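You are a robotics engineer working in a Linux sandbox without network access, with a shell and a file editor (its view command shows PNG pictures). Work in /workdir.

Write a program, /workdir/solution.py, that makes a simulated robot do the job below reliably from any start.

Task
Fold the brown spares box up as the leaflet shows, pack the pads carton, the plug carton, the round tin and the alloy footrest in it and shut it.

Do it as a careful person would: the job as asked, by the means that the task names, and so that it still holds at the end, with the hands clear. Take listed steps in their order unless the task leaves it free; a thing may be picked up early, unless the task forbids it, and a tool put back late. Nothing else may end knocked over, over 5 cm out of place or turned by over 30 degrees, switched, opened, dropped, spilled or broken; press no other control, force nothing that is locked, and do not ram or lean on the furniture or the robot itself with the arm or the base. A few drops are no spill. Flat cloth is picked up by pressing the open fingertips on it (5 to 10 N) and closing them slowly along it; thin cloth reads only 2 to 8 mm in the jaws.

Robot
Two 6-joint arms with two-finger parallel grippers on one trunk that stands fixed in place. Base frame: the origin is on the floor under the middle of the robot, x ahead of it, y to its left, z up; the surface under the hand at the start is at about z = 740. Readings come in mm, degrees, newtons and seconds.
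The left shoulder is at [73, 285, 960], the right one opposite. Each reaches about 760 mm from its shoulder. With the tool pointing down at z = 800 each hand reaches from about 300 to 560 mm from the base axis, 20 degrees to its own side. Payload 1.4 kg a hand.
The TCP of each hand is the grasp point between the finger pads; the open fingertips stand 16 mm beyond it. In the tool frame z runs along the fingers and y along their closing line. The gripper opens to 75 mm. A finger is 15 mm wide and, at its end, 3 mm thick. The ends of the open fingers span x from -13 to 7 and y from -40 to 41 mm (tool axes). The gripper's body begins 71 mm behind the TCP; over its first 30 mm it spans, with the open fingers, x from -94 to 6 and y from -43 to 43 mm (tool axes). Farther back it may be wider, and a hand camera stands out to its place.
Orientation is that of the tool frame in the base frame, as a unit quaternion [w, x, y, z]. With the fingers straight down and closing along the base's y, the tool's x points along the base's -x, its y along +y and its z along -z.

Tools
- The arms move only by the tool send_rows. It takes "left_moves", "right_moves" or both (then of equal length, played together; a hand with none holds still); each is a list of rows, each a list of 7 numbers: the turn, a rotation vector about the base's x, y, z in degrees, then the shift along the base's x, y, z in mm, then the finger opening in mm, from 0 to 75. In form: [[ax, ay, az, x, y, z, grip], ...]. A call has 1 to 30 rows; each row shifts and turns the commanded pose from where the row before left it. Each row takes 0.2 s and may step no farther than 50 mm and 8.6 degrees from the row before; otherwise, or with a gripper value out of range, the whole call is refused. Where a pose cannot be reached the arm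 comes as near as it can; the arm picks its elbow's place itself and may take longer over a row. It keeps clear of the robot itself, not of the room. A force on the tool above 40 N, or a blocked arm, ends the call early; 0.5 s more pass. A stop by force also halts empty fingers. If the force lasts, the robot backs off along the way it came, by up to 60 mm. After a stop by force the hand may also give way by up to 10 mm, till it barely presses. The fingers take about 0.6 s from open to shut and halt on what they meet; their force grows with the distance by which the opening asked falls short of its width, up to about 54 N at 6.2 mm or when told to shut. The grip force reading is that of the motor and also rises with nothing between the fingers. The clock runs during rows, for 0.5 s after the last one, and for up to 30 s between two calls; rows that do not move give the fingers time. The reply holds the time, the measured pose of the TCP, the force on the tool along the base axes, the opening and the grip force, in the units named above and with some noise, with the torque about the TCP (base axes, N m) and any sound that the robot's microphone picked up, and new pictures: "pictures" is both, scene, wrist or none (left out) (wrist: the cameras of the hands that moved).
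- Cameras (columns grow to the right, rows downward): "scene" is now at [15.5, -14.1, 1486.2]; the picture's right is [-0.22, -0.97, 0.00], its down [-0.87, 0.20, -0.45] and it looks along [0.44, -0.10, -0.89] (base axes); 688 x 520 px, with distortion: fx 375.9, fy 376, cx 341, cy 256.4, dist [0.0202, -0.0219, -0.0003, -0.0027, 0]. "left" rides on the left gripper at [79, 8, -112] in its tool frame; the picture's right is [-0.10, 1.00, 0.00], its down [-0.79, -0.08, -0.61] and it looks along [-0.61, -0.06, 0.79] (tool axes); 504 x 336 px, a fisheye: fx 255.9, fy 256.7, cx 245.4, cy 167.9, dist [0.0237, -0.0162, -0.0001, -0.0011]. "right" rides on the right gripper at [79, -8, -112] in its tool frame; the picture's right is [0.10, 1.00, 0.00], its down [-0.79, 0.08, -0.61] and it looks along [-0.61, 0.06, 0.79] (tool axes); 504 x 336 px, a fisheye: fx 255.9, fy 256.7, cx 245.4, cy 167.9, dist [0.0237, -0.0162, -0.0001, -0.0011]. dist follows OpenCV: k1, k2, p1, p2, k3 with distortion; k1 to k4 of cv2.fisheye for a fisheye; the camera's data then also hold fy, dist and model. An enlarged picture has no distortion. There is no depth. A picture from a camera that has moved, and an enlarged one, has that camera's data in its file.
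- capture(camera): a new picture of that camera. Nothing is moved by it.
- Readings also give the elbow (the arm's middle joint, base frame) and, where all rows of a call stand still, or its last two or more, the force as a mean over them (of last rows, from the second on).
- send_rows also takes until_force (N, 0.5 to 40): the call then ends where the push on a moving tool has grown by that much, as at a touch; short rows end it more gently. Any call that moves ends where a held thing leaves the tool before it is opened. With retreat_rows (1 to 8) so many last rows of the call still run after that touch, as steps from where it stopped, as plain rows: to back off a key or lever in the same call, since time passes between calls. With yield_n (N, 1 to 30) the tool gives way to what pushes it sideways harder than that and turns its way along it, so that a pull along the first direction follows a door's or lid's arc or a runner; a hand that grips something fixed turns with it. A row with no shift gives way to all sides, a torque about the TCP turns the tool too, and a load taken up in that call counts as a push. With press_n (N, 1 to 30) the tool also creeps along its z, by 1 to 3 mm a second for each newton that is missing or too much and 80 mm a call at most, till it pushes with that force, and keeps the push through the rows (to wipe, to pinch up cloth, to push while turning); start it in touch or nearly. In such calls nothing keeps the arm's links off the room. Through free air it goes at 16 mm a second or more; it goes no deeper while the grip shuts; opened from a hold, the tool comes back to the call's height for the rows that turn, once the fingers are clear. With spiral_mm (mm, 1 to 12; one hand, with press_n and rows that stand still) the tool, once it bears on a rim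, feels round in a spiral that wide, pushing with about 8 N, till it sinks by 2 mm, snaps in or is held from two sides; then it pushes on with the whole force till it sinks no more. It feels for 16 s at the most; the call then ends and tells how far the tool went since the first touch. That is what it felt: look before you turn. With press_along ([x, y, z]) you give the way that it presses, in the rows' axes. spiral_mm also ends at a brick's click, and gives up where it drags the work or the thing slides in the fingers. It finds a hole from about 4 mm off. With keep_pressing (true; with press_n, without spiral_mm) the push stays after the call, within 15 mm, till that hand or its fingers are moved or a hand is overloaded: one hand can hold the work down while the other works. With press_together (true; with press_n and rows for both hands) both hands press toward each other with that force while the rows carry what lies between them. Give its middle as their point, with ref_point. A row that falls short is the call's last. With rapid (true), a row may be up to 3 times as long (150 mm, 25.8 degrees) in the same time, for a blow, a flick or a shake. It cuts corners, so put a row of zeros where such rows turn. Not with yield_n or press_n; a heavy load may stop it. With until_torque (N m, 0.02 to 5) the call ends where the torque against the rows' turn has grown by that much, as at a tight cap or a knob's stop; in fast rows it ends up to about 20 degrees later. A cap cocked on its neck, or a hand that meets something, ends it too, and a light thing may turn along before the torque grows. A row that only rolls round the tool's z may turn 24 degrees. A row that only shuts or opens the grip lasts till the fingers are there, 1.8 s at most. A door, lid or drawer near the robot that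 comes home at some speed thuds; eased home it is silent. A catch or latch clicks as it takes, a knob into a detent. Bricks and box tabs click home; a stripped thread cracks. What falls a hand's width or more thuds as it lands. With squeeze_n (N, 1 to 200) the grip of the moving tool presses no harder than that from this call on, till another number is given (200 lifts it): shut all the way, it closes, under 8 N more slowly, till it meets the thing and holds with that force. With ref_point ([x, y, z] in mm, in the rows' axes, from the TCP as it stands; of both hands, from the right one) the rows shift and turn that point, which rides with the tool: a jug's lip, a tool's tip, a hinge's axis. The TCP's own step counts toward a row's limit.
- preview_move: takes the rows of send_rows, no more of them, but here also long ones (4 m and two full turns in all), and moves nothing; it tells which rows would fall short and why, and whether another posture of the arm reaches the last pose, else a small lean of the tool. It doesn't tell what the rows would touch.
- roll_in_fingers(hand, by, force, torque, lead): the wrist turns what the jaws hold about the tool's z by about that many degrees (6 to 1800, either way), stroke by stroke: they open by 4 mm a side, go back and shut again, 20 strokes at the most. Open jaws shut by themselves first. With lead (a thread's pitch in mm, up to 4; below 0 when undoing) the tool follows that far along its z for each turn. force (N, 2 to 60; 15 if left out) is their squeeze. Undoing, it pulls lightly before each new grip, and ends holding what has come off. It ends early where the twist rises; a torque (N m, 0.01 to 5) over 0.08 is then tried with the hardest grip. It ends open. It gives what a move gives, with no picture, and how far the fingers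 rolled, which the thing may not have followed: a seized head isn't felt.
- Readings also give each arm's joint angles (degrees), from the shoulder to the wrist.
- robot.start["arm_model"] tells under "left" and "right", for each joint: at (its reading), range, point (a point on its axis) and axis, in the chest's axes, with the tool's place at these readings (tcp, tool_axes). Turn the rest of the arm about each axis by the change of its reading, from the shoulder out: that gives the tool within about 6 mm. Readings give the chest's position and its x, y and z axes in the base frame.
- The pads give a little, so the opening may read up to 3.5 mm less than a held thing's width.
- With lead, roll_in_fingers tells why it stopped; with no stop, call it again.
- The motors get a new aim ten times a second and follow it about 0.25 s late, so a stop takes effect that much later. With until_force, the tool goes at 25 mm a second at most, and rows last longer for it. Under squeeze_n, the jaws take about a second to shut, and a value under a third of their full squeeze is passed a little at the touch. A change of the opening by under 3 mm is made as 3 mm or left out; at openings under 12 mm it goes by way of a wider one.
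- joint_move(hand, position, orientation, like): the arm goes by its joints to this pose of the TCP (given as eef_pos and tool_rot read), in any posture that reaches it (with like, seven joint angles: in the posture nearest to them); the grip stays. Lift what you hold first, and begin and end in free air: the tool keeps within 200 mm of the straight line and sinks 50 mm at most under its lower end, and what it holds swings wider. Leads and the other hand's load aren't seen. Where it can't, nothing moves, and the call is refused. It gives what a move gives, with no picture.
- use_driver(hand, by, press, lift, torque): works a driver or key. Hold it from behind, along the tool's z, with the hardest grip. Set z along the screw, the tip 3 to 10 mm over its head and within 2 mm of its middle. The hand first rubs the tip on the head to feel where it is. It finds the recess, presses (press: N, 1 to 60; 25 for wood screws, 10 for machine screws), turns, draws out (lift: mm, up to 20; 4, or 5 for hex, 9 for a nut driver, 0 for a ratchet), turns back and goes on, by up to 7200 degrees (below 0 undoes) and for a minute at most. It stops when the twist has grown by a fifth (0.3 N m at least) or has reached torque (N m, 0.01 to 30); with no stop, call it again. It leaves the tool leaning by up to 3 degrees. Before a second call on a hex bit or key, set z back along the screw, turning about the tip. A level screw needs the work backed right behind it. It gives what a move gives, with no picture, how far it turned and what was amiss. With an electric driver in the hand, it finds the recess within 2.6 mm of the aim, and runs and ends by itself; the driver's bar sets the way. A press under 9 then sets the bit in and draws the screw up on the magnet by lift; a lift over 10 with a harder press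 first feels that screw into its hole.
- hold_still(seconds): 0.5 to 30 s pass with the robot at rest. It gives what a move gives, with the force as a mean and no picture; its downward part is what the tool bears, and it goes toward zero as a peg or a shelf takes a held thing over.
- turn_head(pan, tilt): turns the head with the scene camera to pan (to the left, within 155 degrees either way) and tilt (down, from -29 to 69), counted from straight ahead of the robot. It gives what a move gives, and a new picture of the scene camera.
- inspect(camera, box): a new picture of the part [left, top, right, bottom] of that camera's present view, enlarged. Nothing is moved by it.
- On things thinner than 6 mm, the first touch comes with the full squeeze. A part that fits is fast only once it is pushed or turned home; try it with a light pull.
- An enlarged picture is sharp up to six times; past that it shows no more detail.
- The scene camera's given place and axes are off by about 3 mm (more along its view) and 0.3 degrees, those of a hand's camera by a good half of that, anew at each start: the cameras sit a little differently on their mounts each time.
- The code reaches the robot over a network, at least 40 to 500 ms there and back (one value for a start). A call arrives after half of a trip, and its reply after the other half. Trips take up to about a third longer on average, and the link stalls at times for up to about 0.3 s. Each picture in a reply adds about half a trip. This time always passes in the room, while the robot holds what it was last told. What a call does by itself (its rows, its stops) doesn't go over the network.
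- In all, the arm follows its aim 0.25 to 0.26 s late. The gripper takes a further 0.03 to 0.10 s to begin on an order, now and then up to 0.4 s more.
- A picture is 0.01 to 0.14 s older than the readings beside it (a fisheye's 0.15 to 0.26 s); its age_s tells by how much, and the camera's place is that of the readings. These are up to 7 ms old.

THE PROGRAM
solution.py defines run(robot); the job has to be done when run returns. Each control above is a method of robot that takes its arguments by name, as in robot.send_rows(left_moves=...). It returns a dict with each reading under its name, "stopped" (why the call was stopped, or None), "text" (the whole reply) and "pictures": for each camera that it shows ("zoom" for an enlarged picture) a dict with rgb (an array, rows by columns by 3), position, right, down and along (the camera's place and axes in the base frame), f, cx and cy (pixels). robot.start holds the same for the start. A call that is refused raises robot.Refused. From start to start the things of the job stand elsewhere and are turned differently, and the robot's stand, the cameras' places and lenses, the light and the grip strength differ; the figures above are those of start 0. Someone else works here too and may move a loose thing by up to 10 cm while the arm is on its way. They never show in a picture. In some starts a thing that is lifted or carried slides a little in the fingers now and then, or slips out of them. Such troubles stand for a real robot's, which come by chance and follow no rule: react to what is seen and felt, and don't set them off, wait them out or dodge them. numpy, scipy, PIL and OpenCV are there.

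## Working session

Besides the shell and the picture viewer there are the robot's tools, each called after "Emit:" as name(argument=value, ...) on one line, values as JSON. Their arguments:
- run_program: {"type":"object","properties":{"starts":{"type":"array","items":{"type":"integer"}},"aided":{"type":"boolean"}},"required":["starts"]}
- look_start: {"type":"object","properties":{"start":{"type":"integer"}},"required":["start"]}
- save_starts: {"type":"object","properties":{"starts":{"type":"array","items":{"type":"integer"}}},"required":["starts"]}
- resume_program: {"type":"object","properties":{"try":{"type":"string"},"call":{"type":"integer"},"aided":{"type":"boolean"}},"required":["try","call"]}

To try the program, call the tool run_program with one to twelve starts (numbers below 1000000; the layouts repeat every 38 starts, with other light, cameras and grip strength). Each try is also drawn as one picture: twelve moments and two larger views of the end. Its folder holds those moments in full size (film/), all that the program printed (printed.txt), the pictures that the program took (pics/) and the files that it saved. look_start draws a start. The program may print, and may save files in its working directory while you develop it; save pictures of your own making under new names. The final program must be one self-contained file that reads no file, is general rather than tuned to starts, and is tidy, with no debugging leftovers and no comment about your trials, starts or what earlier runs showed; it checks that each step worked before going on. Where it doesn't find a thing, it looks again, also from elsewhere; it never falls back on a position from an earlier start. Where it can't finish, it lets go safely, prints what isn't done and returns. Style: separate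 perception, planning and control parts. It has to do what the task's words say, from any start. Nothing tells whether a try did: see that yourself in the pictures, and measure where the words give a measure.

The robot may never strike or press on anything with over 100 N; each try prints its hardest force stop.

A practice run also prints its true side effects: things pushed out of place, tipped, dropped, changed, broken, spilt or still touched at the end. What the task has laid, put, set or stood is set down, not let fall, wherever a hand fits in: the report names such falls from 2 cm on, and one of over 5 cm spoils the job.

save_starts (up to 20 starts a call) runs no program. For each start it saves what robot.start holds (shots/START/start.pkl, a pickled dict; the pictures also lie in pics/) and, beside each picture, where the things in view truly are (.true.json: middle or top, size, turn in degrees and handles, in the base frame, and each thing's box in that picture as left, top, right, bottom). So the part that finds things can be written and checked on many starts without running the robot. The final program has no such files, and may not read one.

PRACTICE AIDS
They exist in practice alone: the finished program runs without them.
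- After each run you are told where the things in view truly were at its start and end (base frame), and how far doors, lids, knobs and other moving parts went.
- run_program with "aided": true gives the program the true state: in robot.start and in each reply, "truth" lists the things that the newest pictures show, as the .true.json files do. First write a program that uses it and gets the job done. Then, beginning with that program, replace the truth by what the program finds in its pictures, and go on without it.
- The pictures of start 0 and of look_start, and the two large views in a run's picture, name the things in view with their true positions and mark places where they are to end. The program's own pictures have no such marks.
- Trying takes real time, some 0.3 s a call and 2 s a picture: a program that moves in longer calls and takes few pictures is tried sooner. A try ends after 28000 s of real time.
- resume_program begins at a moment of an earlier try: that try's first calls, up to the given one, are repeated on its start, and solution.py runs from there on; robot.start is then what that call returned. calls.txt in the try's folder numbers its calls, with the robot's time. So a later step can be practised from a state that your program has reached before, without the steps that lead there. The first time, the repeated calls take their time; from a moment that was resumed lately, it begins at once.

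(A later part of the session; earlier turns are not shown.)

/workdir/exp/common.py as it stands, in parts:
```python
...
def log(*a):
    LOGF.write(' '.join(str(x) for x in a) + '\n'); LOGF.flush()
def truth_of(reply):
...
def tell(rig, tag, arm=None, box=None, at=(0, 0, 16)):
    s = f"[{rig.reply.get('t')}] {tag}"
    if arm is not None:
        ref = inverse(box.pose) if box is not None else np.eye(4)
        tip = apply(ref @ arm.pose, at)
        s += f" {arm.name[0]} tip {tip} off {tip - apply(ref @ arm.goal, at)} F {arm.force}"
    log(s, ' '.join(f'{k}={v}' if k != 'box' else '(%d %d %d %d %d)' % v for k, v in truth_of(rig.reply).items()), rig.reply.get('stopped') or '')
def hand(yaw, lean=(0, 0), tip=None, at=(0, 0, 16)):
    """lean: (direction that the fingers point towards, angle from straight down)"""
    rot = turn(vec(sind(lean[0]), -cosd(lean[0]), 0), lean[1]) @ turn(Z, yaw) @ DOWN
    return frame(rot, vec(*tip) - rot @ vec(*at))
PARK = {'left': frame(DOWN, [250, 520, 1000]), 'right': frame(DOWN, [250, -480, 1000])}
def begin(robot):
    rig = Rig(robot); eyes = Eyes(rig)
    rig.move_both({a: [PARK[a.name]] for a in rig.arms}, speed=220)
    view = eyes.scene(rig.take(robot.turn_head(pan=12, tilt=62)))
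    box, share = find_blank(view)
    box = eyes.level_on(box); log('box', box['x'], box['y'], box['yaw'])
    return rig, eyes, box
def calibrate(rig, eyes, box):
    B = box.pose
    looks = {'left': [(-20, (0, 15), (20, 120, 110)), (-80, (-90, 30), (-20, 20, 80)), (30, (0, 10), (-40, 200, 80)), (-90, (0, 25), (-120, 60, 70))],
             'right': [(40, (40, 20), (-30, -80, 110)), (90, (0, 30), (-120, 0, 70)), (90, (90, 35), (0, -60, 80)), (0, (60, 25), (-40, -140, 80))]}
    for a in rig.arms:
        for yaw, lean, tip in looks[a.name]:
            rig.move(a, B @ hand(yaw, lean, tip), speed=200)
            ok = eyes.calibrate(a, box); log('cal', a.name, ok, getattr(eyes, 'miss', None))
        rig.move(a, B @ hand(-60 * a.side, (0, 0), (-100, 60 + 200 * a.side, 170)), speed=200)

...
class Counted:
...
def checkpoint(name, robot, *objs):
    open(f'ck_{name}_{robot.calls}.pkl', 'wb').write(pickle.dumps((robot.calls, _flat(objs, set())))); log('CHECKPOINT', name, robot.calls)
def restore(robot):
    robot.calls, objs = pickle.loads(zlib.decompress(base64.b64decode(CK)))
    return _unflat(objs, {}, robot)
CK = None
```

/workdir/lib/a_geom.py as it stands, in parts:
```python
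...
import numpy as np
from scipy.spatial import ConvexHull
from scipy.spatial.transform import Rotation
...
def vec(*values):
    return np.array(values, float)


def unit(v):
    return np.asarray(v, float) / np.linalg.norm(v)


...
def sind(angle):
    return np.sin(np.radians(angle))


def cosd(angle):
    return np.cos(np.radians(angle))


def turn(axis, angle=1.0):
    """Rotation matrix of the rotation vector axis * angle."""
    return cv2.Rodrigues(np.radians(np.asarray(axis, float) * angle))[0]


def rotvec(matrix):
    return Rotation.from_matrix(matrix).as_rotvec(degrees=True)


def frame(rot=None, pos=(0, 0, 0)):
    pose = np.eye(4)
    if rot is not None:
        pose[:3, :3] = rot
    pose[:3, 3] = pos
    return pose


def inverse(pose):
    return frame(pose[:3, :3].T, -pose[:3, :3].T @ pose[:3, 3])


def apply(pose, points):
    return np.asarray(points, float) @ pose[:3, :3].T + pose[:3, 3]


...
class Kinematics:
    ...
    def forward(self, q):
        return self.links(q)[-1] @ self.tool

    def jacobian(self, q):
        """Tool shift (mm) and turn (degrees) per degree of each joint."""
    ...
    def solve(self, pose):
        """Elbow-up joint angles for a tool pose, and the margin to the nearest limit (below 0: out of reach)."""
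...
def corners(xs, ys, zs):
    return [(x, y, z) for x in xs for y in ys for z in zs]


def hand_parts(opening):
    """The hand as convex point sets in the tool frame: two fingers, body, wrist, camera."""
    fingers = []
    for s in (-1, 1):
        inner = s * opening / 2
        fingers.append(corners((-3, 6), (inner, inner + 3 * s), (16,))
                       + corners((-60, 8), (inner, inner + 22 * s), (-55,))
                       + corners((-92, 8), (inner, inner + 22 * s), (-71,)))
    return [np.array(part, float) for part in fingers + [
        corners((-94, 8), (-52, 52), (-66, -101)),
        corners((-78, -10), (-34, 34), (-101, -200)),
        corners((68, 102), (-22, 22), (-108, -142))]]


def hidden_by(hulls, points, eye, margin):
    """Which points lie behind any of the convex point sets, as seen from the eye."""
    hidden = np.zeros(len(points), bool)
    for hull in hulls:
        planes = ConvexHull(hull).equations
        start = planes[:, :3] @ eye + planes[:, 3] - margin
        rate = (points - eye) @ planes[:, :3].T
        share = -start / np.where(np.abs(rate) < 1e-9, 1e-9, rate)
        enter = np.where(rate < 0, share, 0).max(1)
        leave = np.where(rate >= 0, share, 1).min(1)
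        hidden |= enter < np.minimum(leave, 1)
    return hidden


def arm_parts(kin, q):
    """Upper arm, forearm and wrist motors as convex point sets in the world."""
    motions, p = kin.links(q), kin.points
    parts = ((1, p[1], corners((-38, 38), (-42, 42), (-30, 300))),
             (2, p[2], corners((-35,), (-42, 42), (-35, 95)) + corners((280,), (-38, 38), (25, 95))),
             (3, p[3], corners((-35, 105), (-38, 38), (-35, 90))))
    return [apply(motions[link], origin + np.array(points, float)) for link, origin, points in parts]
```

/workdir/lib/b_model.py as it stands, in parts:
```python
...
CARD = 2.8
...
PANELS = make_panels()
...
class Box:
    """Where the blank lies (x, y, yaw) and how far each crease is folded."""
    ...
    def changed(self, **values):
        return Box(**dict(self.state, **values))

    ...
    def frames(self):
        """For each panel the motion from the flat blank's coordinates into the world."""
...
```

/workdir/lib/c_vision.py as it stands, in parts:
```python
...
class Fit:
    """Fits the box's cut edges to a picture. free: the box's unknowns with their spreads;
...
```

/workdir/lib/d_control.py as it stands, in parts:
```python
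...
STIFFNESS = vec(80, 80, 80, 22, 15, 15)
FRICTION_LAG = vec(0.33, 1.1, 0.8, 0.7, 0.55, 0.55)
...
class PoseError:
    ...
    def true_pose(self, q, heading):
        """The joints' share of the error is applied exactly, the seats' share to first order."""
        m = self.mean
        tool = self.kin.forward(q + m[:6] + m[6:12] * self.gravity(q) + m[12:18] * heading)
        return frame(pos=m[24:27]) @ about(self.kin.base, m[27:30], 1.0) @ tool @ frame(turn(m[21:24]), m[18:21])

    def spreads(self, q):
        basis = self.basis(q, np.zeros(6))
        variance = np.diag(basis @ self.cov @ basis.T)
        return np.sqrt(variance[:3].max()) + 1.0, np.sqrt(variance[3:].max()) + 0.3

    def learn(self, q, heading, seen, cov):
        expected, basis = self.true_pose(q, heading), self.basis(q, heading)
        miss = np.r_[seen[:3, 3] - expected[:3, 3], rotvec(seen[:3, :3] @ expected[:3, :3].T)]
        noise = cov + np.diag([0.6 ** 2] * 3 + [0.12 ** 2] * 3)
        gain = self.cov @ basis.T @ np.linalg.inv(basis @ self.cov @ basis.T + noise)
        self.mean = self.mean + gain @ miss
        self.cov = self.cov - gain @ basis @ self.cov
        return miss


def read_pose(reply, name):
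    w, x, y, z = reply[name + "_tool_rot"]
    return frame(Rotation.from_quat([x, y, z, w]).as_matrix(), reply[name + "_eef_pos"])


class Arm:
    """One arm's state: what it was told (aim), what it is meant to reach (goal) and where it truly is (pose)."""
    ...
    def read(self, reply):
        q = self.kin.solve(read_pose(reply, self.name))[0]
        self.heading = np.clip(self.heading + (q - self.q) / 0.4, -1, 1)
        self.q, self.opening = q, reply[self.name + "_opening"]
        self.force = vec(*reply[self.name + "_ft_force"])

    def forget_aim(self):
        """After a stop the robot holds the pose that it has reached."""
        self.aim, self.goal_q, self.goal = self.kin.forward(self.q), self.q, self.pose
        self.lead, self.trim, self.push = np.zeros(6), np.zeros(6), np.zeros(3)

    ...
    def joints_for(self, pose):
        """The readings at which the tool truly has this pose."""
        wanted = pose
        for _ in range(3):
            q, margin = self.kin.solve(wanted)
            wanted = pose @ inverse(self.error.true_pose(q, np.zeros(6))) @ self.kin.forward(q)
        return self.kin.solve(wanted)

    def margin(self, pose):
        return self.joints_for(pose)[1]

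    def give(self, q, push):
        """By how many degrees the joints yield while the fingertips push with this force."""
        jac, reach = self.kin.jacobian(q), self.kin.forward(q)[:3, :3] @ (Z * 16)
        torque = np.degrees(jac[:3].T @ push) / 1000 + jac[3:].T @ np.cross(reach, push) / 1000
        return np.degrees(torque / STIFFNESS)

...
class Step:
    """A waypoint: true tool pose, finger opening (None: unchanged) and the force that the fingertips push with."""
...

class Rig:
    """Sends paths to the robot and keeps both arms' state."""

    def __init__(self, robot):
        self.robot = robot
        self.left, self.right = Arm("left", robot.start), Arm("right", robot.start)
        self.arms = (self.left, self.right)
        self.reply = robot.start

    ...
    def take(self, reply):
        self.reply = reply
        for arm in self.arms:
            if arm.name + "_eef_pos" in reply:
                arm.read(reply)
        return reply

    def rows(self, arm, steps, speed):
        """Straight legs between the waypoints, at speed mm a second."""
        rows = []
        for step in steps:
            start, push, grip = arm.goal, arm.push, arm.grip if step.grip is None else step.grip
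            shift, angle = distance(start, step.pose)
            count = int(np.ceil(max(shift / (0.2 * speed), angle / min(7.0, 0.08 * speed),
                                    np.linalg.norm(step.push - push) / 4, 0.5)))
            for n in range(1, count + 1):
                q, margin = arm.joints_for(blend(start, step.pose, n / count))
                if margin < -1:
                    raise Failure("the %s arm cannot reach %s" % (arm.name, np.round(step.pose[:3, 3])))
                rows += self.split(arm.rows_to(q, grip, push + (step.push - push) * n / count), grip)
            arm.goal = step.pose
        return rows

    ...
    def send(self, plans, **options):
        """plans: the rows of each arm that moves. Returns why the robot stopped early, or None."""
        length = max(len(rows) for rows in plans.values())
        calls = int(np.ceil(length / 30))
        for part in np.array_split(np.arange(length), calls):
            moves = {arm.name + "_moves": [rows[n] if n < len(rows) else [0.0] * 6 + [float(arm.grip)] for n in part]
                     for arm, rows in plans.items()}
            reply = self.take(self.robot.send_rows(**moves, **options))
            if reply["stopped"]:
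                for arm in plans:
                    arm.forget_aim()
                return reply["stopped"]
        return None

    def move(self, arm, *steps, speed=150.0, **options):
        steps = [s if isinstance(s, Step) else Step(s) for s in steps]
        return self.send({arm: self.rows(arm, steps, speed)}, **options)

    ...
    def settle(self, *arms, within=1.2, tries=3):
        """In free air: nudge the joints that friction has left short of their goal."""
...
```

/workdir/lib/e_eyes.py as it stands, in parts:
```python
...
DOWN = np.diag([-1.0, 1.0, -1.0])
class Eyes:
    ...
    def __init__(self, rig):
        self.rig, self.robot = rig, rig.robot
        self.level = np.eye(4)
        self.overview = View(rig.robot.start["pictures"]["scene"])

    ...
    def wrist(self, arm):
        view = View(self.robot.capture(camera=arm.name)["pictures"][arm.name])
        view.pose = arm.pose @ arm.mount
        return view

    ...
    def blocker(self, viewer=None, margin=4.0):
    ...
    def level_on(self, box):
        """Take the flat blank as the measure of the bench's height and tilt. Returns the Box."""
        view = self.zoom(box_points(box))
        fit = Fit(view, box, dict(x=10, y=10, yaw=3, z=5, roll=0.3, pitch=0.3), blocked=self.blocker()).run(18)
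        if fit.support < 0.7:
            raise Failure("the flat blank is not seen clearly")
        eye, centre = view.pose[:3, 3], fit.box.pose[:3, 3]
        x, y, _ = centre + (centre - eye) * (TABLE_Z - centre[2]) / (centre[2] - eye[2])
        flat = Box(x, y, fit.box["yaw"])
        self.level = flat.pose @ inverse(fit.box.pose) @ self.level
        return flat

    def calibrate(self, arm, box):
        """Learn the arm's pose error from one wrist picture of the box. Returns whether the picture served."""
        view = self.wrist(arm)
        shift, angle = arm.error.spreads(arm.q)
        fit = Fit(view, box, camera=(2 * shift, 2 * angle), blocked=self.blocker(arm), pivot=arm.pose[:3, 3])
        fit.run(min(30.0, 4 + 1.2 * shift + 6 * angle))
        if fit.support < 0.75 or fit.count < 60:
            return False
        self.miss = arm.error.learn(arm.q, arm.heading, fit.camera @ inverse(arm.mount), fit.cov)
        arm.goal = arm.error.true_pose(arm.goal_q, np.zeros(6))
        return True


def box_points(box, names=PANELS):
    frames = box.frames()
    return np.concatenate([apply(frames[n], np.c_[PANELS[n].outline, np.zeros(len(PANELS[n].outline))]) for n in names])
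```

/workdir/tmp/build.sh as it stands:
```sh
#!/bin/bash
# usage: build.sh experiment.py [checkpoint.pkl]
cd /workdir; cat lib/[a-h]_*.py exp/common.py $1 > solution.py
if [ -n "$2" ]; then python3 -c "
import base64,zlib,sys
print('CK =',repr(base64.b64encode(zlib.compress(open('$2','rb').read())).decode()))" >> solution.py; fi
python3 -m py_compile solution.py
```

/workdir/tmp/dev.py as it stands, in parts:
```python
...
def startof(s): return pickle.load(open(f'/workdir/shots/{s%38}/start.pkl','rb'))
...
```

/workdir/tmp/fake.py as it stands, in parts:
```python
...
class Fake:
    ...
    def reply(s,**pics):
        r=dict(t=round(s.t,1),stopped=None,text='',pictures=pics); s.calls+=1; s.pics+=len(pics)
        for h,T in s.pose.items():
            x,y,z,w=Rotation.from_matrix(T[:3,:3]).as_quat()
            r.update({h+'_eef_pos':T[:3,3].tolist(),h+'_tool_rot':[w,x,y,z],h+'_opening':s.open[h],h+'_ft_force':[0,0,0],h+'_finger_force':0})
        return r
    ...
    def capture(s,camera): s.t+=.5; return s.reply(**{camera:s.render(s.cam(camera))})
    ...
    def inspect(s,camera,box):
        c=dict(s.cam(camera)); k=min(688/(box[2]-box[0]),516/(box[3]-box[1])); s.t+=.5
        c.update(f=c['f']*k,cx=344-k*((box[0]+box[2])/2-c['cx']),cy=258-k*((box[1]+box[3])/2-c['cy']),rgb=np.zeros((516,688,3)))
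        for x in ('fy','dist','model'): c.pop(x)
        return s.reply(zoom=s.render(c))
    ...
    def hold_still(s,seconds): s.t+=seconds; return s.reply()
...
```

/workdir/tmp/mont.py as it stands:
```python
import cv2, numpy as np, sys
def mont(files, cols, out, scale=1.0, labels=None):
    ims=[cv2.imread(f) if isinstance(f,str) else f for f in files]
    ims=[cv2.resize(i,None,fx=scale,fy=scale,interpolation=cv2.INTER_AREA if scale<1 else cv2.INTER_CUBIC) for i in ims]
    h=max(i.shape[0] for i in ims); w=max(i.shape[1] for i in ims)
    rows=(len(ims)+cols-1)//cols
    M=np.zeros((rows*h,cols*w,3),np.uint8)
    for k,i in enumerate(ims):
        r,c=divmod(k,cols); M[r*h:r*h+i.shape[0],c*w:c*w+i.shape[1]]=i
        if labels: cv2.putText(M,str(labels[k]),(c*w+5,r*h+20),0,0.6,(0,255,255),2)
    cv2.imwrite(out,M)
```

View /workdir/tmp/o.png

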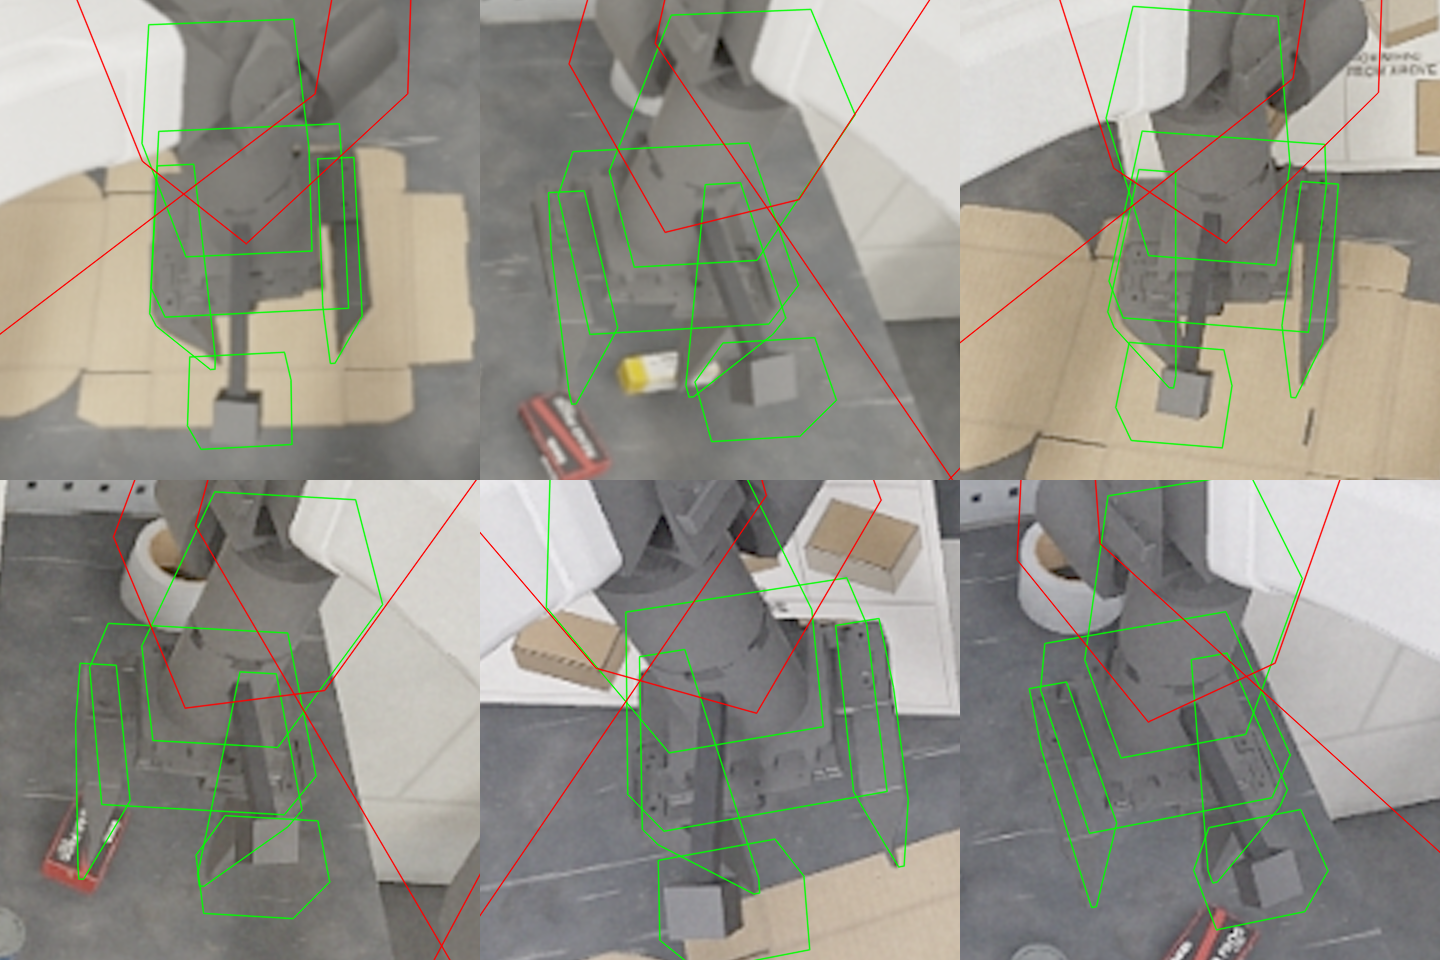

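```bash
cd /workdir && python3 - <<'EOF'
import re
s=open('lib/a_geom.py').read()
s=s.replace("from scipy.spatial import ConvexHull","from scipy.optimize import nnls\nfrom scipy.spatial import ConvexHull")
s=s.replace("""        corners((68, 102), (-22, 22), (-108, -142))]]
""","""        corners((68, 100), (-22, 22), (-106, -138)) + corners((-12,), (-8, 8), (-112, -130))]]
""")
s=s.replace('''def hidden_by(''','''def gap(a, b):
    """Distance between two convex point sets; 0 if they overlap."""
    points = (a[:, None] - b[None]).reshape(-1, 3)
    weights = nnls(np.vstack([points.T, np.full(len(points), 1e4)]), vec(0, 0, 0, 1e4), maxiter=2000)[0]
    return np.linalg.norm(weights @ points)


def clearance(these, those, enough=60.0):
    """Least distance between two lists of convex point sets, up to enough."""
    for a in these:
        for b in those:
            if np.maximum(a.min(0) - b.max(0), b.min(0) - a.max(0)).max() < enough:
                enough = min(enough, gap(a, b))
    return enough


def hidden_by(''')
open('lib/a_geom.py','w').write(s)
s=open('lib/d_control.py').read()
s=s.replace("""                for arm in plans:
                    arm.forget_aim()""","""                for arm in self.arms:
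                    arm.forget_aim()""")
s=s.replace('''    def give(self, q, push):''','''    def hulls(self, pose, opening):
        """Hand and arm as convex point sets, with the tool at this pose."""
        return [apply(pose, part) for part in hand_parts(opening)] + arm_parts(self.kin, self.kin.solve(pose)[0])

    def give(self, q, push):''')
open('lib/d_control.py','w').write(s)
EOF
cat > exp/e2.py <<'EOF'
def run(robot):
    robot = Counted(robot)
    if CK:
        rig, eyes, box = restore(robot)
    else:
        rig, eyes, box = begin(robot)
        calibrate(rig, eyes, box)
        rig.take(robot.capture(camera='scene'))
        checkpoint('cal', robot, rig, eyes, box)
    L, R = rig.arms; B = box.pose
    rig.take(robot.capture(camera='scene'))
    H = lambda z: B @ hand(-60, (-110, 25), (15, 10, z))
    rig.move(L, Step(H(25), 0)); rig.settle(L, within=2); rig.move(L, Step(H(4)), Step(H(3), push=(0, 0, -14)), speed=50); tell(rig, 'hold', L, box)
    at = (1.5, 37.5, 16)
    f = lambda a, b: B[:3, :3] @ vec(a, 0, b)
    def P(x, z, al=8):
        rot = turn(Y, -al) @ turn(Z, 90) @ DOWN
        pose = B @ frame(rot, vec(x, -25, z) - rot @ vec(*at))
        log('   clear', round(clearance(R.hulls(pose, 75), L.hulls(L.pose, 0))), 'margin', round(R.margin(pose)))
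        return pose
    def arc(th, Fh, r=53): return Step(P(-91.5 - r * cosd(th), 1.4 + r * sind(th)), push=f(Fh * cosd(th) + 1.0 * sind(th), -Fh * sind(th) + 1.0 * cosd(th)))
    for Fh in (6, 9):
        rig.move(R, Step(P(-156, 50), 75), P(-154, 10)); rig.settle(R, within=2); tell(rig, 'above', R, box, at)
        rig.move(R, Step(P(-152, 0.5), push=f(0, -2)), speed=30); tell(rig, 'down', R, box, at)
        rig.move(R, Step(P(-144, 0.5), push=f(0, -2)), Step(P(-144, 0.5), push=f(Fh, -1)), speed=30); tell(rig, 'in', R, box, at)
        for th in (8, 20, 35, 50):
            rig.move(R, arc(th - 4, Fh), arc(th, Fh), speed=50); tell(rig, f'arc {th}', R, box, at)
            if th > 10 and truth_of(rig.reply).get('near', 0) < 2: break
        robot.inspect(camera='right', box=[230, 50, 430, 200])
        rig.move(R, P(-150, 70), P(-165, 70)); tell(rig, 'released', L, box)
        if truth_of(rig.reply).get('near', 0) > 5: break
    rig.take(robot.hold_still(seconds=3)); tell(rig, 'later')
    checkpoint('lifted', robot, rig, eyes, box)
EOF
tmp/build.sh exp/e2.py && python3 tmp/fake.py 31 && grep -v '^cal' /tmp/dry/log.txt | cut -c1-100 | head -30
```

```text
dry run ended: t 66 calls 40 pics 14
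box 431.9452147322205 76.8963989293559 -3.0284880019982383
CHECKPOINT cal 22
[44.8] hold l tip [ -3.8  26.7 -36.2] off [-18.8  16.7 -39.2] F [0. 0. 0.]  
   clear 0 margin 34
   clear 0 margin 37
[47.2] above r tip [-153.8  -24.9   10.1] off [0.2 0.1 0.1] F [0. 0. 0.]  
   clear 0 margin 37
[48.4] down r tip [-154.3  -27.6   -4.6] off [-2.3 -2.6 -5.1] F [0. 0. 0.]  
   clear 0 margin 35
   clear 0 margin 35
[50.0] in r tip [-118.5  -25.1    3.4] off [25.5 -0.1  2.9] F [0. 0. 0.]  
   clear 0 margin 35
   clear 0 margin 35
[51.2] arc 8 r tip [-116.7  -24.    14.5] off [27.2  1.   5.8] F [0. 0. 0.]  
   clear 0 margin 34
   clear 0 margin 34
[52.4] arc 20 r tip [-116.   -25.9   21.5] off [25.3 -0.9  2. ] F [0. 0. 0.]  
   clear 0 margin 30
   clear 0 margin 31
[54.3] released l tip [ -3.8  26.7 -36.2] off [-18.8  16.7 -39.2] F [0. 0. 0.]  
   clear 0 margin 34
   clear 0 margin 37
[55.7] above r tip [-154.2  -24.5   10.2] off [-0.2  0.5  0.2] F [0. 0. 0.]  
   clear 0 margin 37
[56.9] down r tip [-154.7  -27.2   -4.6] off [-2.7 -2.2 -5.1] F [0. 0. 0.]  
   clear 0 margin 35
   clear 0 margin 35
[58.7] in r tip [-104.6  -25.3    6.7] off [39.4 -0.3  6.2] F [0. 0. 0.]  
   clear 0 margin 35
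   clear 0 margin 35
```

```bash
cd /workdir && cat > tmp/viz.py <<'EOF'
import sys; sys.path.insert(0,'/workdir/tmp')
from dev import *
np.set_printoptions(linewidth=200,suppress=True,precision=1)
ST=startof(31); L,R=Arm('left',ST),Arm('right',ST)
def hand(yaw, lean=(0, 0), tip=None, at=(0, 0, 16)):
    rot = turn(vec(sind(lean[0]), -cosd(lean[0]), 0), lean[1]) @ turn(Z, yaw) @ DOWN
    return frame(rot, vec(*tip) - rot @ vec(*at))
NAMES=['f-','f+','body','wrist','cam','upper','fore','motors']
def worst(a,b,an=NAMES,bn=NAMES):
    return min((round(gap(p,q)),n,m) for p,n in zip(a,an) for q,m in zip(b,bn))
def slabs(box):
    fr=box.frames()
    return {n:apply(fr[n],np.array([(x,y,z) for x,y in p.outline for z in (0,CARD)])) for n,p in PANELS.items()}
def picture(box,groups,views=((0,90),(0,0),(90,0)),size=420,scale=0.7,centre=None):
    ims=[]; centre=box.pose[:3,3]+(0,0,60) if centre is None else centre
    for az,el in views:
        Rm=turn(Z,az)@turn(Y,el); fwd,right,down=Rm[:,0],-Rm[:,1],-Rm[:,2]
        im=np.full((size,size,3),40,np.uint8); faces=[]
        for hulls,col in [(list(slabs(box).values()),(100,150,190))]+list(zip(groups,[(200,120,120),(120,200,120),(120,120,220)])):
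            for h in hulls:
                ch=ConvexHull(h)
                for s,e in zip(ch.simplices,ch.equations):
                    if e[:3]@fwd<-1e-6: faces.append((h[s].mean(0)@fwd,h[s],np.array(col)*(0.55+0.45*abs(e[:3]@unit(-fwd+0.5*right-0.6*down)))))
        for _,p,c in sorted(faces,key=lambda f:-f[0]):
            uv=np.c_[(p-centre)@right,(p-centre)@down]*scale+size/2
            cv2.fillConvexPoly(im,np.round(uv*8).astype(np.int32),tuple(map(int,c)),cv2.LINE_AA,3)
        ims.append(im)
    return ims
EOF
python3 - <<'EOF'
import sys; sys.path.insert(0,'/workdir/tmp')
from viz import *
box=Box(432,77,-3); B=box.pose
at=(1.5,37.5,16); rot=turn(Y,-8)@turn(Z,90)@DOWN; P=B@frame(rot,vec(-144,-25,0)-rot@vec(*at))
P2=P.copy(); P2[:3,3]+=(30,0,40)
for yaw,lean in ((-60,(-110,25)),(-90,(-110,25)),(-60,(-130,35)),(-90,(-120,35)),(-30,(-120,30)),(0,(-100,30))):
    H=B@hand(yaw,lean,(15,10,3)); print(yaw,lean,L.margin(H),worst(L.hulls(H,0),R.hulls(P,75)),worst(L.hulls(H,0),R.hulls(P2,75)))
H=B@hand(-60,(-110,25),(15,10,3))
mont(picture(box,[L.hulls(H,0),R.hulls(P,75)]),3,'tmp/o.png')
EOF
```

```text
-60 (-110, 25) 29.324481168180228 (0, 'fore', 'motors') (0, 'fore', 'fore')
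-90 (-110, 25) 38.77964735737487 (0, 'fore', 'motors') (0, 'fore', 'fore')
-60 (-130, 35) 1.9784674214645293 (0, 'fore', 'motors') (0, 'fore', 'fore')
-90 (-120, 35) 23.561123870901184 (0, 'fore', 'motors') (0, 'fore', 'fore')
-30 (-120, 30) 11.672375481382858 (0, 'fore', 'motors') (0, 'fore', 'motors')
0 (-100, 30) 33.37103626034872 (0, 'cam', 'body') (0, 'cam', 'body')
```

View /workdir/tmp/o.png

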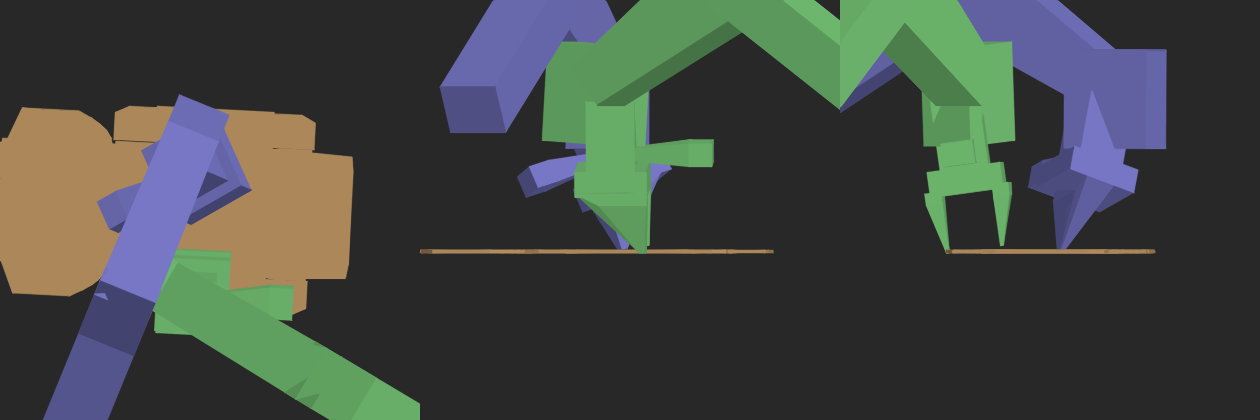

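```bash
cd /workdir && python3 - <<'EOF'
import sys; sys.path.insert(0,'/workdir/tmp')
from viz import *
box=Box(432,77,-3); B=box.pose
at=(1.5,-37.5,16); rot=turn(Y,-8)@turn(Z,-90)@DOWN; P=B@frame(rot,vec(-144,25,0)-rot@vec(*at))
P2=P.copy(); P2[:3,3]+=(40,0,40); print(L.margin(P),L.margin(P2))
res=[]
for yaw in range(-30,150,30):
  for ld in range(30,181,30):
    for la in (15,25,35):
        H=B@hand(yaw,(ld,la),(10,0,3)); m=R.margin(H)
        if m>8: res.append((min(worst(R.hulls(H,0),L.hulls(p,75)) for p in (P,P2)),round(m),yaw,ld,la))
for r in sorted(res,reverse=True)[:10]: print(r)
EOF
```

```text
55.87432670494772 54.193080554210496
((0, 'cam', 'body'), 45, -30, 60, 35)
((0, 'cam', 'body'), 45, -30, 60, 25)
((0, 'cam', 'body'), 39, -30, 90, 35)
((0, 'cam', 'body'), 32, 0, 90, 35)
((0, 'cam', 'body'), 28, -30, 90, 25)
((0, 'cam', 'body'), 25, -30, 60, 15)
((0, 'cam', 'body'), 19, 0, 90, 25)
((0, 'cam', 'body'), 15, 0, 60, 15)
((0, 'cam', 'body'), 15, -30, 90, 15)
((0, 'body', 'f+'), 58, 0, 30, 35)
```

```bash
cd /workdir && python3 - <<'EOF'
import sys; sys.path.insert(0,'/workdir/tmp')
from viz import *
a=np.array(corners((0,10),(0,10),(0,10)),float)
print(gap(a,a+(30,0,0)),gap(a,a+(30,30,0)),gap(a,a+5))
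box=Box(432,77,-3); B=box.pose
at=(1.5,-37.5,16); rot=turn(Y,-8)@turn(Z,-90)@DOWN; P=B@frame(rot,vec(-144,25,0)-rot@vec(*at))
P2=P.copy(); P2[:3,3]+=(40,0,40); print(L.margin(P),L.margin(P2))
res=[]
for yaw in range(-30,181,30):
  for ld in range(30,181,30):
    for la in (15,25,35,45):
        H=B@hand(yaw,(ld,la),(10,0,3)); m=R.margin(H)
        if m>3: res.append((min(worst(R.hulls(H,0),L.hulls(p,75)) for p in (P,P2)),round(m),yaw,ld,la))
print(len(res))
for r in sorted(res,reverse=True)[:4]: print(r)
H=B@hand(90,(90,35),(10,0,3)); print(R.joints_for(H),worst(R.hulls(H,0),L.hulls(P,75)))
mont(picture(box,[L.hulls(P,75),R.hulls(H,0)]),3,'tmp/o.png')
EOF
```

```text
19.999920000320003 28.28404497510211 1.938449655342133e-12
55.87432670494772 54.193080554210496
90
((11, 'fore', 'motors'), 3, 90, 120, 45)
((7, 'body', 'f+'), 41, 30, 90, 45)
((0, 'cam', 'body'), 46, -30, 90, 45)
((0, 'cam', 'body'), 45, -30, 60, 35)
(array([ 39.1,  56.1,  77.3,  21. ,  64.1, -41.8]), np.float64(38.67888643303823)) (4, 'fore', 'motors')
```

View /workdir/tmp/o.png

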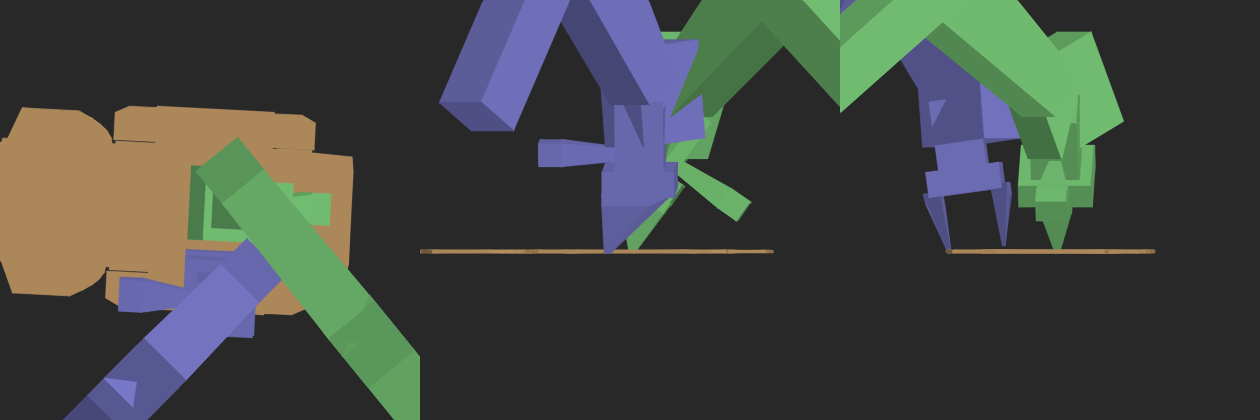

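```bash
cd /workdir && python3 - <<'EOF'
import sys; sys.path.insert(0,'/workdir/tmp')
from viz import *
for bx in ((432,77,0),(350,50,0),(350,0,0),(350,120,0)):
  box=Box(*bx); B=box.pose
  for nm,s,y0,h in (('near',-1,0,91.5),('far',1,0,91.5),('near_wing',-1,235,87.4),('far_wing',1,235,87.4)):
    for a in (L,R):
      for yaw in (90,-90):
        out=[]
        for phi in (-30,0,20,40,50,60):
            rot=turn(Y,-s*phi)@turn(Z,yaw)@DOWN
            ty=np.sign((turn(Z,yaw)@DOWN@Y)[0]*-s)
            P=B@frame(rot,vec(s*(h-15),y0,3)-rot@vec(1.5,ty*34,16)); out.append(round(a.margin(P)))
        if min(out[1:4])>0: print(bx,nm,a.name,yaw,out)
EOF
```

```text
(432, 77, 0) far left 90 [-48, 8, 6, 7, 9, 11]
(432, 77, 0) near_wing left 90 [11, 40, 36, 7, -7, -24]
(432, 77, 0) near_wing left -90 [10, 35, 33, 8, -7, -23]
(432, 77, 0) far_wing left 90 [-35, 25, 35, 35, 35, 24]
(432, 77, 0) far_wing left -90 [-34, 27, 32, 32, 32, 23]
(350, 50, 0) near left -90 [47, 57, 36, 11, -4, -24]
(350, 50, 0) far left -90 [-34, 18, 52, 61, 53, 45]
(350, 50, 0) near_wing left 90 [-9, 20, 35, 22, 10, -2]
(350, 50, 0) near_wing left -90 [-5, 22, 41, 22, 10, -2]
(350, 50, 0) far_wing left 90 [-3, 32, 33, 29, 20, 4]
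(350, 50, 0) far_wing left -90 [-4, 37, 38, 30, 22, 7]
(350, 0, 0) near left -90 [60, 51, 31, 4, -15, -34]
(350, 0, 0) near right 90 [60, 51, 31, 4, -15, -34]
(350, 0, 0) far left -90 [-47, 2, 34, 58, 50, 42]
(350, 0, 0) far right 90 [-47, 2, 35, 58, 50, 42]
(350, 0, 0) near_wing left 90 [-9, 20, 24, 22, 10, -2]
(350, 0, 0) near_wing left -90 [4, 27, 45, 21, 8, -4]
(350, 0, 0) far_wing left 90 [-3, 25, 25, 25, 20, 3]
(350, 0, 0) far_wing left -90 [-10, 44, 46, 34, 26, 14]
(350, 120, 0) near left -90 [29, 45, 41, 17, 3, -11]
(350, 120, 0) far left 90 [-16, 9, 7, 7, 8, 11]
(350, 120, 0) far left -90 [-18, 36, 60, 52, 44, 38]
(350, 120, 0) near_wing left 90 [2, 26, 45, 21, 9, -3]
(350, 120, 0) near_wing left -90 [-10, 20, 26, 22, 10, -1]
(350, 120, 0) far_wing left 90 [-8, 42, 44, 33, 25, 13]
(350, 120, 0) far_wing left -90 [-3, 27, 26, 26, 20, 3]
```

```bash
cd /workdir && python3 - <<'EOF'
s=open('lib/d_control.py').read()
old=s[s.index("    def give(self, q, push):"):s.index("class Rig:")]
new='''    def give(self, q, push):
        """By how many degrees the joints yield while the tool exerts this force (N) and torque (N m)."""
        jac = self.kin.jacobian(q)
        return np.degrees((np.degrees(jac[:3].T @ push[:3]) / 1000 + jac[3:].T @ push[3:]) / STIFFNESS)

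    def rows_to(self, q, grip, push):
        """Rows to the next joint goal, led ahead by the friction's lag and by the yield under the push."""
        self.lead = np.clip(self.lead + (q - self.goal_q) / 0.15, -1, 1)
        self.goal_q, self.grip, self.push = q, grip, push
        command = q + FRICTION_LAG * self.lead + self.trim + self.give(q, push)
        aim = self.kin.forward(np.clip(command, *self.kin.limits.T))
        row = np.r_[rotvec(aim[:3, :3] @ self.aim[:3, :3].T), aim[:3, 3] - self.aim[:3, 3]]
        self.aim = aim
        return row


class Step:
    """A waypoint: true tool pose, finger opening (None: unchanged) and the force that a point of the tool pushes with."""

    def __init__(self, pose, grip=None, push=(0, 0, 0), at=(0, 0, 16)):
        self.pose, self.grip = pose, grip
        self.push = np.r_[push, np.cross(pose[:3, :3] @ at, push) / 1000]


'''
s=s.replace(old,new).replace("self.lead, self.trim, self.push = np.zeros(6), np.zeros(6), np.zeros(3)","self.lead, self.trim, self.push = np.zeros((3, 6))")
s=s.replace("np.linalg.norm(step.push - push) / 4","np.linalg.norm((step.push - push)[:3]) / 4")
old=s[s.index("    def learn(self"):s.index("def read_pose")]
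new='''    def learn(self, q, heading, seen, cov, centre, doubt):
        """seen: the tool's pose as a picture of the box gives it; doubt: covariance of the box's x, y and yaw.
        Returns the box's share of the miss, and the doubt that is left."""
        expected, size = self.true_pose(q, heading), len(self.mean)
        miss = np.r_[seen[:3, 3] - expected[:3, 3], rotvec(seen[:3, :3] @ expected[:3, :3].T)]
        swing = np.r_[np.radians(np.cross(Z, seen[:3, 3] - centre)), Z]
        basis = np.c_[self.basis(q, heading), -np.eye(6)[:, :2], -swing]
        prior = block_diag(self.cov, doubt)
        noise = cov + np.diag([0.6 ** 2] * 3 + [0.12 ** 2] * 3)
        gain = prior @ basis.T @ np.linalg.inv(basis @ prior @ basis.T + noise)
        step, left = gain @ miss, prior - gain @ basis @ prior
        self.mean, self.cov, self.miss = self.mean + step[:size], left[:size, :size], miss
        return step[size:], left[size:, size:]


'''
s=s.replace(old,new); open('lib/d_control.py','w').write(s)
s=open('lib/a_geom.py').read()
s=s.replace("from scipy.optimize","from scipy.linalg import block_diag\nfrom scipy.optimize"); open('lib/a_geom.py','w').write(s)
s=open('lib/e_eyes.py').read()
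old=s[s.index("    def calibrate(self"):s.index("def box_points")]
new='''    def touched(self, shift=4.0, angle=1.5):
        """The box may have slid by about this much."""
        self.doubt = self.doubt + np.diag([shift, shift, angle]) ** 2

    def look(self, arm, **folds):
        """From one wrist picture, update the box (folds: the spreads of uncertain creases) and the arm's pose error.
        Returns whether the picture served."""
        view, box = self.wrist(arm), self.box
        shift, angle = arm.error.spreads(arm.q)
        shift, angle = np.hypot(shift, self.doubt[0, 0] ** 0.5), np.hypot(angle, self.doubt[2, 2] ** 0.5)
        fit = Fit(view, box, folds, (2 * shift, 2 * angle), self.blocker(arm), arm.pose[:3, 3])
        self.fit = fit.run(min(30.0, 4 + 1.2 * shift + 6 * angle))
        if fit.support < 0.7 or fit.count < 50:
            return False
        step, self.doubt = arm.error.learn(arm.q, arm.heading, fit.camera @ inverse(arm.mount), fit.cov[-6:, -6:],
                                           box.pose[:3, 3], self.doubt)
        self.box = fit.box.changed(x=box["x"] + step[0], y=box["y"] + step[1], yaw=box["yaw"] + step[2])
        arm.goal = arm.error.true_pose(arm.goal_q, np.zeros(6))
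        return True


'''
s=s.replace(old,new)
s=s.replace("""        self.level = np.eye(4)
""","""        self.level, self.box, self.doubt = np.eye(4), None, np.zeros((3, 3))
""")
s=s.replace("""        return flat
""","""        self.box = flat
        return flat
""")
open('lib/e_eyes.py','w').write(s)
s=open('exp/common.py').read()
s=s.replace("ok = eyes.calibrate(a, box); log('cal', a.name, ok, getattr(eyes, 'miss', None))","look(eyes, a)")
s=s.replace("def calibrate(rig","""def look(eyes, a, **folds):
    ok = eyes.look(a, **folds); b = eyes.box
    log('look', a.name, ok, 'n', eyes.fit.count, 'sup %.2f' % eyes.fit.support, 'miss', getattr(a.error, 'miss', None), 'box %.1f %.1f %.1f' % (b['x'], b['y'], b['yaw']), {k: round(b[k], 1) for k in folds})
    return ok
def calibrate(rig""")
s=s.replace("""    if arm is not None:
        ref""","""    if arm is not None:
        s += f" g {arm.opening} gF {rig.reply.get(arm.name + '_finger_force')} rot {rotvec(arm.pose[:3, :3] @ arm.goal[:3, :3].T)}"
        ref""")
open('exp/common.py','w').write(s)
EOF
cat > exp/e3.py <<'EOF'
DEPTH = dict(near=52.9, far=52.9, near_wing=44.6, far_wing=44.6, flap=44.0)
def crease(box, name, along):
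    """frame on the crease: x outward, z up, origin at the bench's level"""
    p = PANELS[name]; side = np.cross(Z, p.outward)
    return box.frames()[p.parent] @ frame(np.c_[p.outward, side, Z], p.hinge * (1, 1, 0) + np.abs(side) * along)
def jaw(C, sense, lean, u, z, at):
    """sense: +1 if the tool's +y finger is the outer one; lean: inward"""
    rot = turn(Y, -lean) @ turn(Z, -90 * sense) @ DOWN
    return C @ frame(rot, vec(u, 0, z) - rot @ vec(*at))
def lever(rig, eyes, a, name, along, sense, phis, squeeze=5, press=12, inset=14):
    d = DEPTH[name]; g = d + inset + 6
    tip = lambda g: vec(1.5, -sense * (g / 2 + 3), 16)
    C = crease(eyes.box, name, along)
    rig.move(a, Step(jaw(C, sense, -2.7, -inset - 3, 60, tip(g)), g), jaw(C, sense, -2.7, -inset - 3, 25, tip(g))); 
    look(eyes, a); C = crease(eyes.box, name, along); cb = type('B', (), dict(pose=C))
    rig.move(a, jaw(C, sense, -2.7, -inset - 3, 10, tip(g)), speed=60); tell(rig, 'above', a, cb, tip(g))
    rig.move(a, jaw(C, sense, -2.7, -inset - 3, 4, tip(g)), Step(jaw(C, sense, -2.7, -inset - 3, 3, tip(g)), push=-Z * press), speed=40); tell(rig, 'down', a, cb, tip(g))
    g = d + inset
    P = Step(jaw(C, sense, -2.7, -inset - 3, 3, tip(g)), 0, push=-Z * press)
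    rig.move(a, P, P, P, squeeze_n=squeeze); tell(rig, 'shut', a, cb, tip(a.opening))
    rig.robot.inspect(camera=a.name, box=[130, 40, 380, 220])
    inset = a.opening - d; last = -2.7
    for phi in phis:
        steps = []
        for p in np.linspace(last, phi, int(np.ceil((phi - last) / 4)) + 1)[1:]:
            g = inset * cosd(p) + np.sqrt(d * d - (inset * sind(p)) ** 2)
            steps.append(Step(jaw(C, sense, p, -inset - 3, 3, tip(g)), push=-Z * press, at=tip(g)))
        last = phi
        rig.move(a, *steps, speed=100); tell(rig, f'phi {phi}', a, cb, tip(a.opening))
        if a.opening < 35: break
    rig.robot.inspect(camera=a.name, box=[130, 40, 380, 220])
    P = Step(jaw(C, sense, last, -inset - 3, 3, tip(75)), 75, push=-Z * 6, at=tip(75))
    rig.move(a, P, P); tell(rig, 'open', a, cb, tip(75))
    rig.move(a, jaw(C, sense, 0, -inset - 3, 5, tip(75)), jaw(C, sense, 0, -inset - 3, 70, tip(75))); tell(rig, 'up')
    eyes.box = eyes.box.changed(**{name: truth_of(rig.reply).get(name, 0)}); eyes.touched()
def run(robot):
    robot = Counted(robot)
    if CK:
        rig, eyes, box = restore(robot)
        eyes.box, eyes.doubt = box, np.zeros((3, 3))
        for a in rig.arms: a.push = np.zeros(6)
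    else:
        rig, eyes, box = begin(robot)
        calibrate(rig, eyes, box)
        rig.take(robot.capture(camera='scene'))
    L, R = rig.arms; B = box.pose
    rig.move(R, PARK['right'], speed=200)
    rig.take(robot.capture(camera='scene'))
    H = lambda b, z: b.pose @ hand(-60, (0, 0), (0, 40, z))
    rig.move(L, Step(H(box, 25), 75)); rig.move(L, Step(H(box, 4)), Step(H(box, 3), push=(0, 0, -6)), speed=50); tell(rig, 'hold', L, box)
    new = box.changed(x=360, y=100, yaw=3)
    rig.move(L, Step(H(new, 3), push=(0, 0, -6)), speed=80); tell(rig, 'dragged', L, new)
    rig.move(L, H(new, 3), H(new, 90)); eyes.box = new; eyes.touched(6, 4); look(eyes, L)
    checkpoint('dragged', robot, rig, eyes, box)
    lever(rig, eyes, L, 'near', 0, -1, (5, 15, 30, 42))
    lever(rig, eyes, L, 'far', 20, 1, (15, 35, 55))
    rig.take(robot.hold_still(seconds=5)); tell(rig, 'later')
    checkpoint('lifted', robot, rig, eyes, box)
EOF
tmp/build.sh exp/e3.py && python3 tmp/fake.py 31; tail -22 /tmp/dry/log.txt | cut -c1-140; tmp/build.sh exp/e3.py runs/009_start31/ck_cal_22.pkl
```

```text
box 431.9452147322205 76.8963989293559 -3.0284880019982383
look left True n 162 sup 0.81 miss [ 1.9 -2.1 -4.2 -0.2 -0.  -0.1] box 431.9 76.9 -3.0 {}
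look left True n 148 sup 0.86 miss [ 0.2 -2.9  0.7 -0.1  0.3 -0.3] box 431.9 76.9 -3.0 {}
look left True n 141 sup 0.99 miss [1.9 1.8 0.1 0.2 0.3 0.3] box 431.9 76.9 -3.0 {}
look left True n 122 sup 0.87 miss [ 1.   2.1 -1.  -0.   0.   0.1] box 431.9 76.9 -3.0 {}
look right True n 250 sup 0.87 miss [ 2.1  4.4 -1.9  0.5  0.4 -0.1] box 431.9 76.9 -3.0 {}
look right True n 118 sup 1.00 miss [-0.9  1.   3.   0.3  0.2  0.3] box 431.9 76.9 -3.0 {}
look right True n 160 sup 0.82 miss [ 0.4 -2.2  0.3  0.2 -0.4  0. ] box 431.9 76.9 -3.0 {}
look right True n 267 sup 0.88 miss [ 1.5 -1.7 -0.8 -0.   0.2 -0.2] box 431.9 76.9 -3.0 {}
[47.2] hold g 75.0 gF 0 rot [0.5 1.8 0. ] l tip [ -8.3  43.5 -11.4] off [ -8.3   3.5 -14.4] F [0. 0. 0.]  
[49.0] dragged g 75.0 gF 0 rot [0.4 1.3 0. ] l tip [-6.1 43.8 -6.9] off [-6.1  3.8 -9.9] F [0. 0. 0.]  
look left False n 40 sup 0.20 miss [ 1.   2.1 -1.  -0.   0.   0.1] box 360.0 100.0 3.0 {}Traceback (most recent call last):
  File "/workdir/tmp/fake.py", line 53, in <module>
    S['run'](f); print('dry run ended: t',round(f.t),'calls',f.calls,'pics',f.pics)
    ~~~~~~~~^^^
  File "solution.py", line 980, in run
    checkpoint('dragged', robot, rig, eyes, box)
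    ~~~~~~~~~~^^^^^^^^^^^^^^^^^^^^^^^^^^^^^^^^^^
  File "solution.py", line 922, in checkpoint
    open(f'ck_{name}_{robot.calls}.pkl', 'wb').write(pickle.dumps((robot.calls, _flat(objs, set())))); log('CHECKPOINT', name, robot.calls)
                                                     ~~~~~~~~~~~~^^^^^^^^^^^^^^^^^^^^^^^^^^^^^^^^^^^
AttributeError: Can't get local object 'Eyes.blocker.<locals>.blocked'
```

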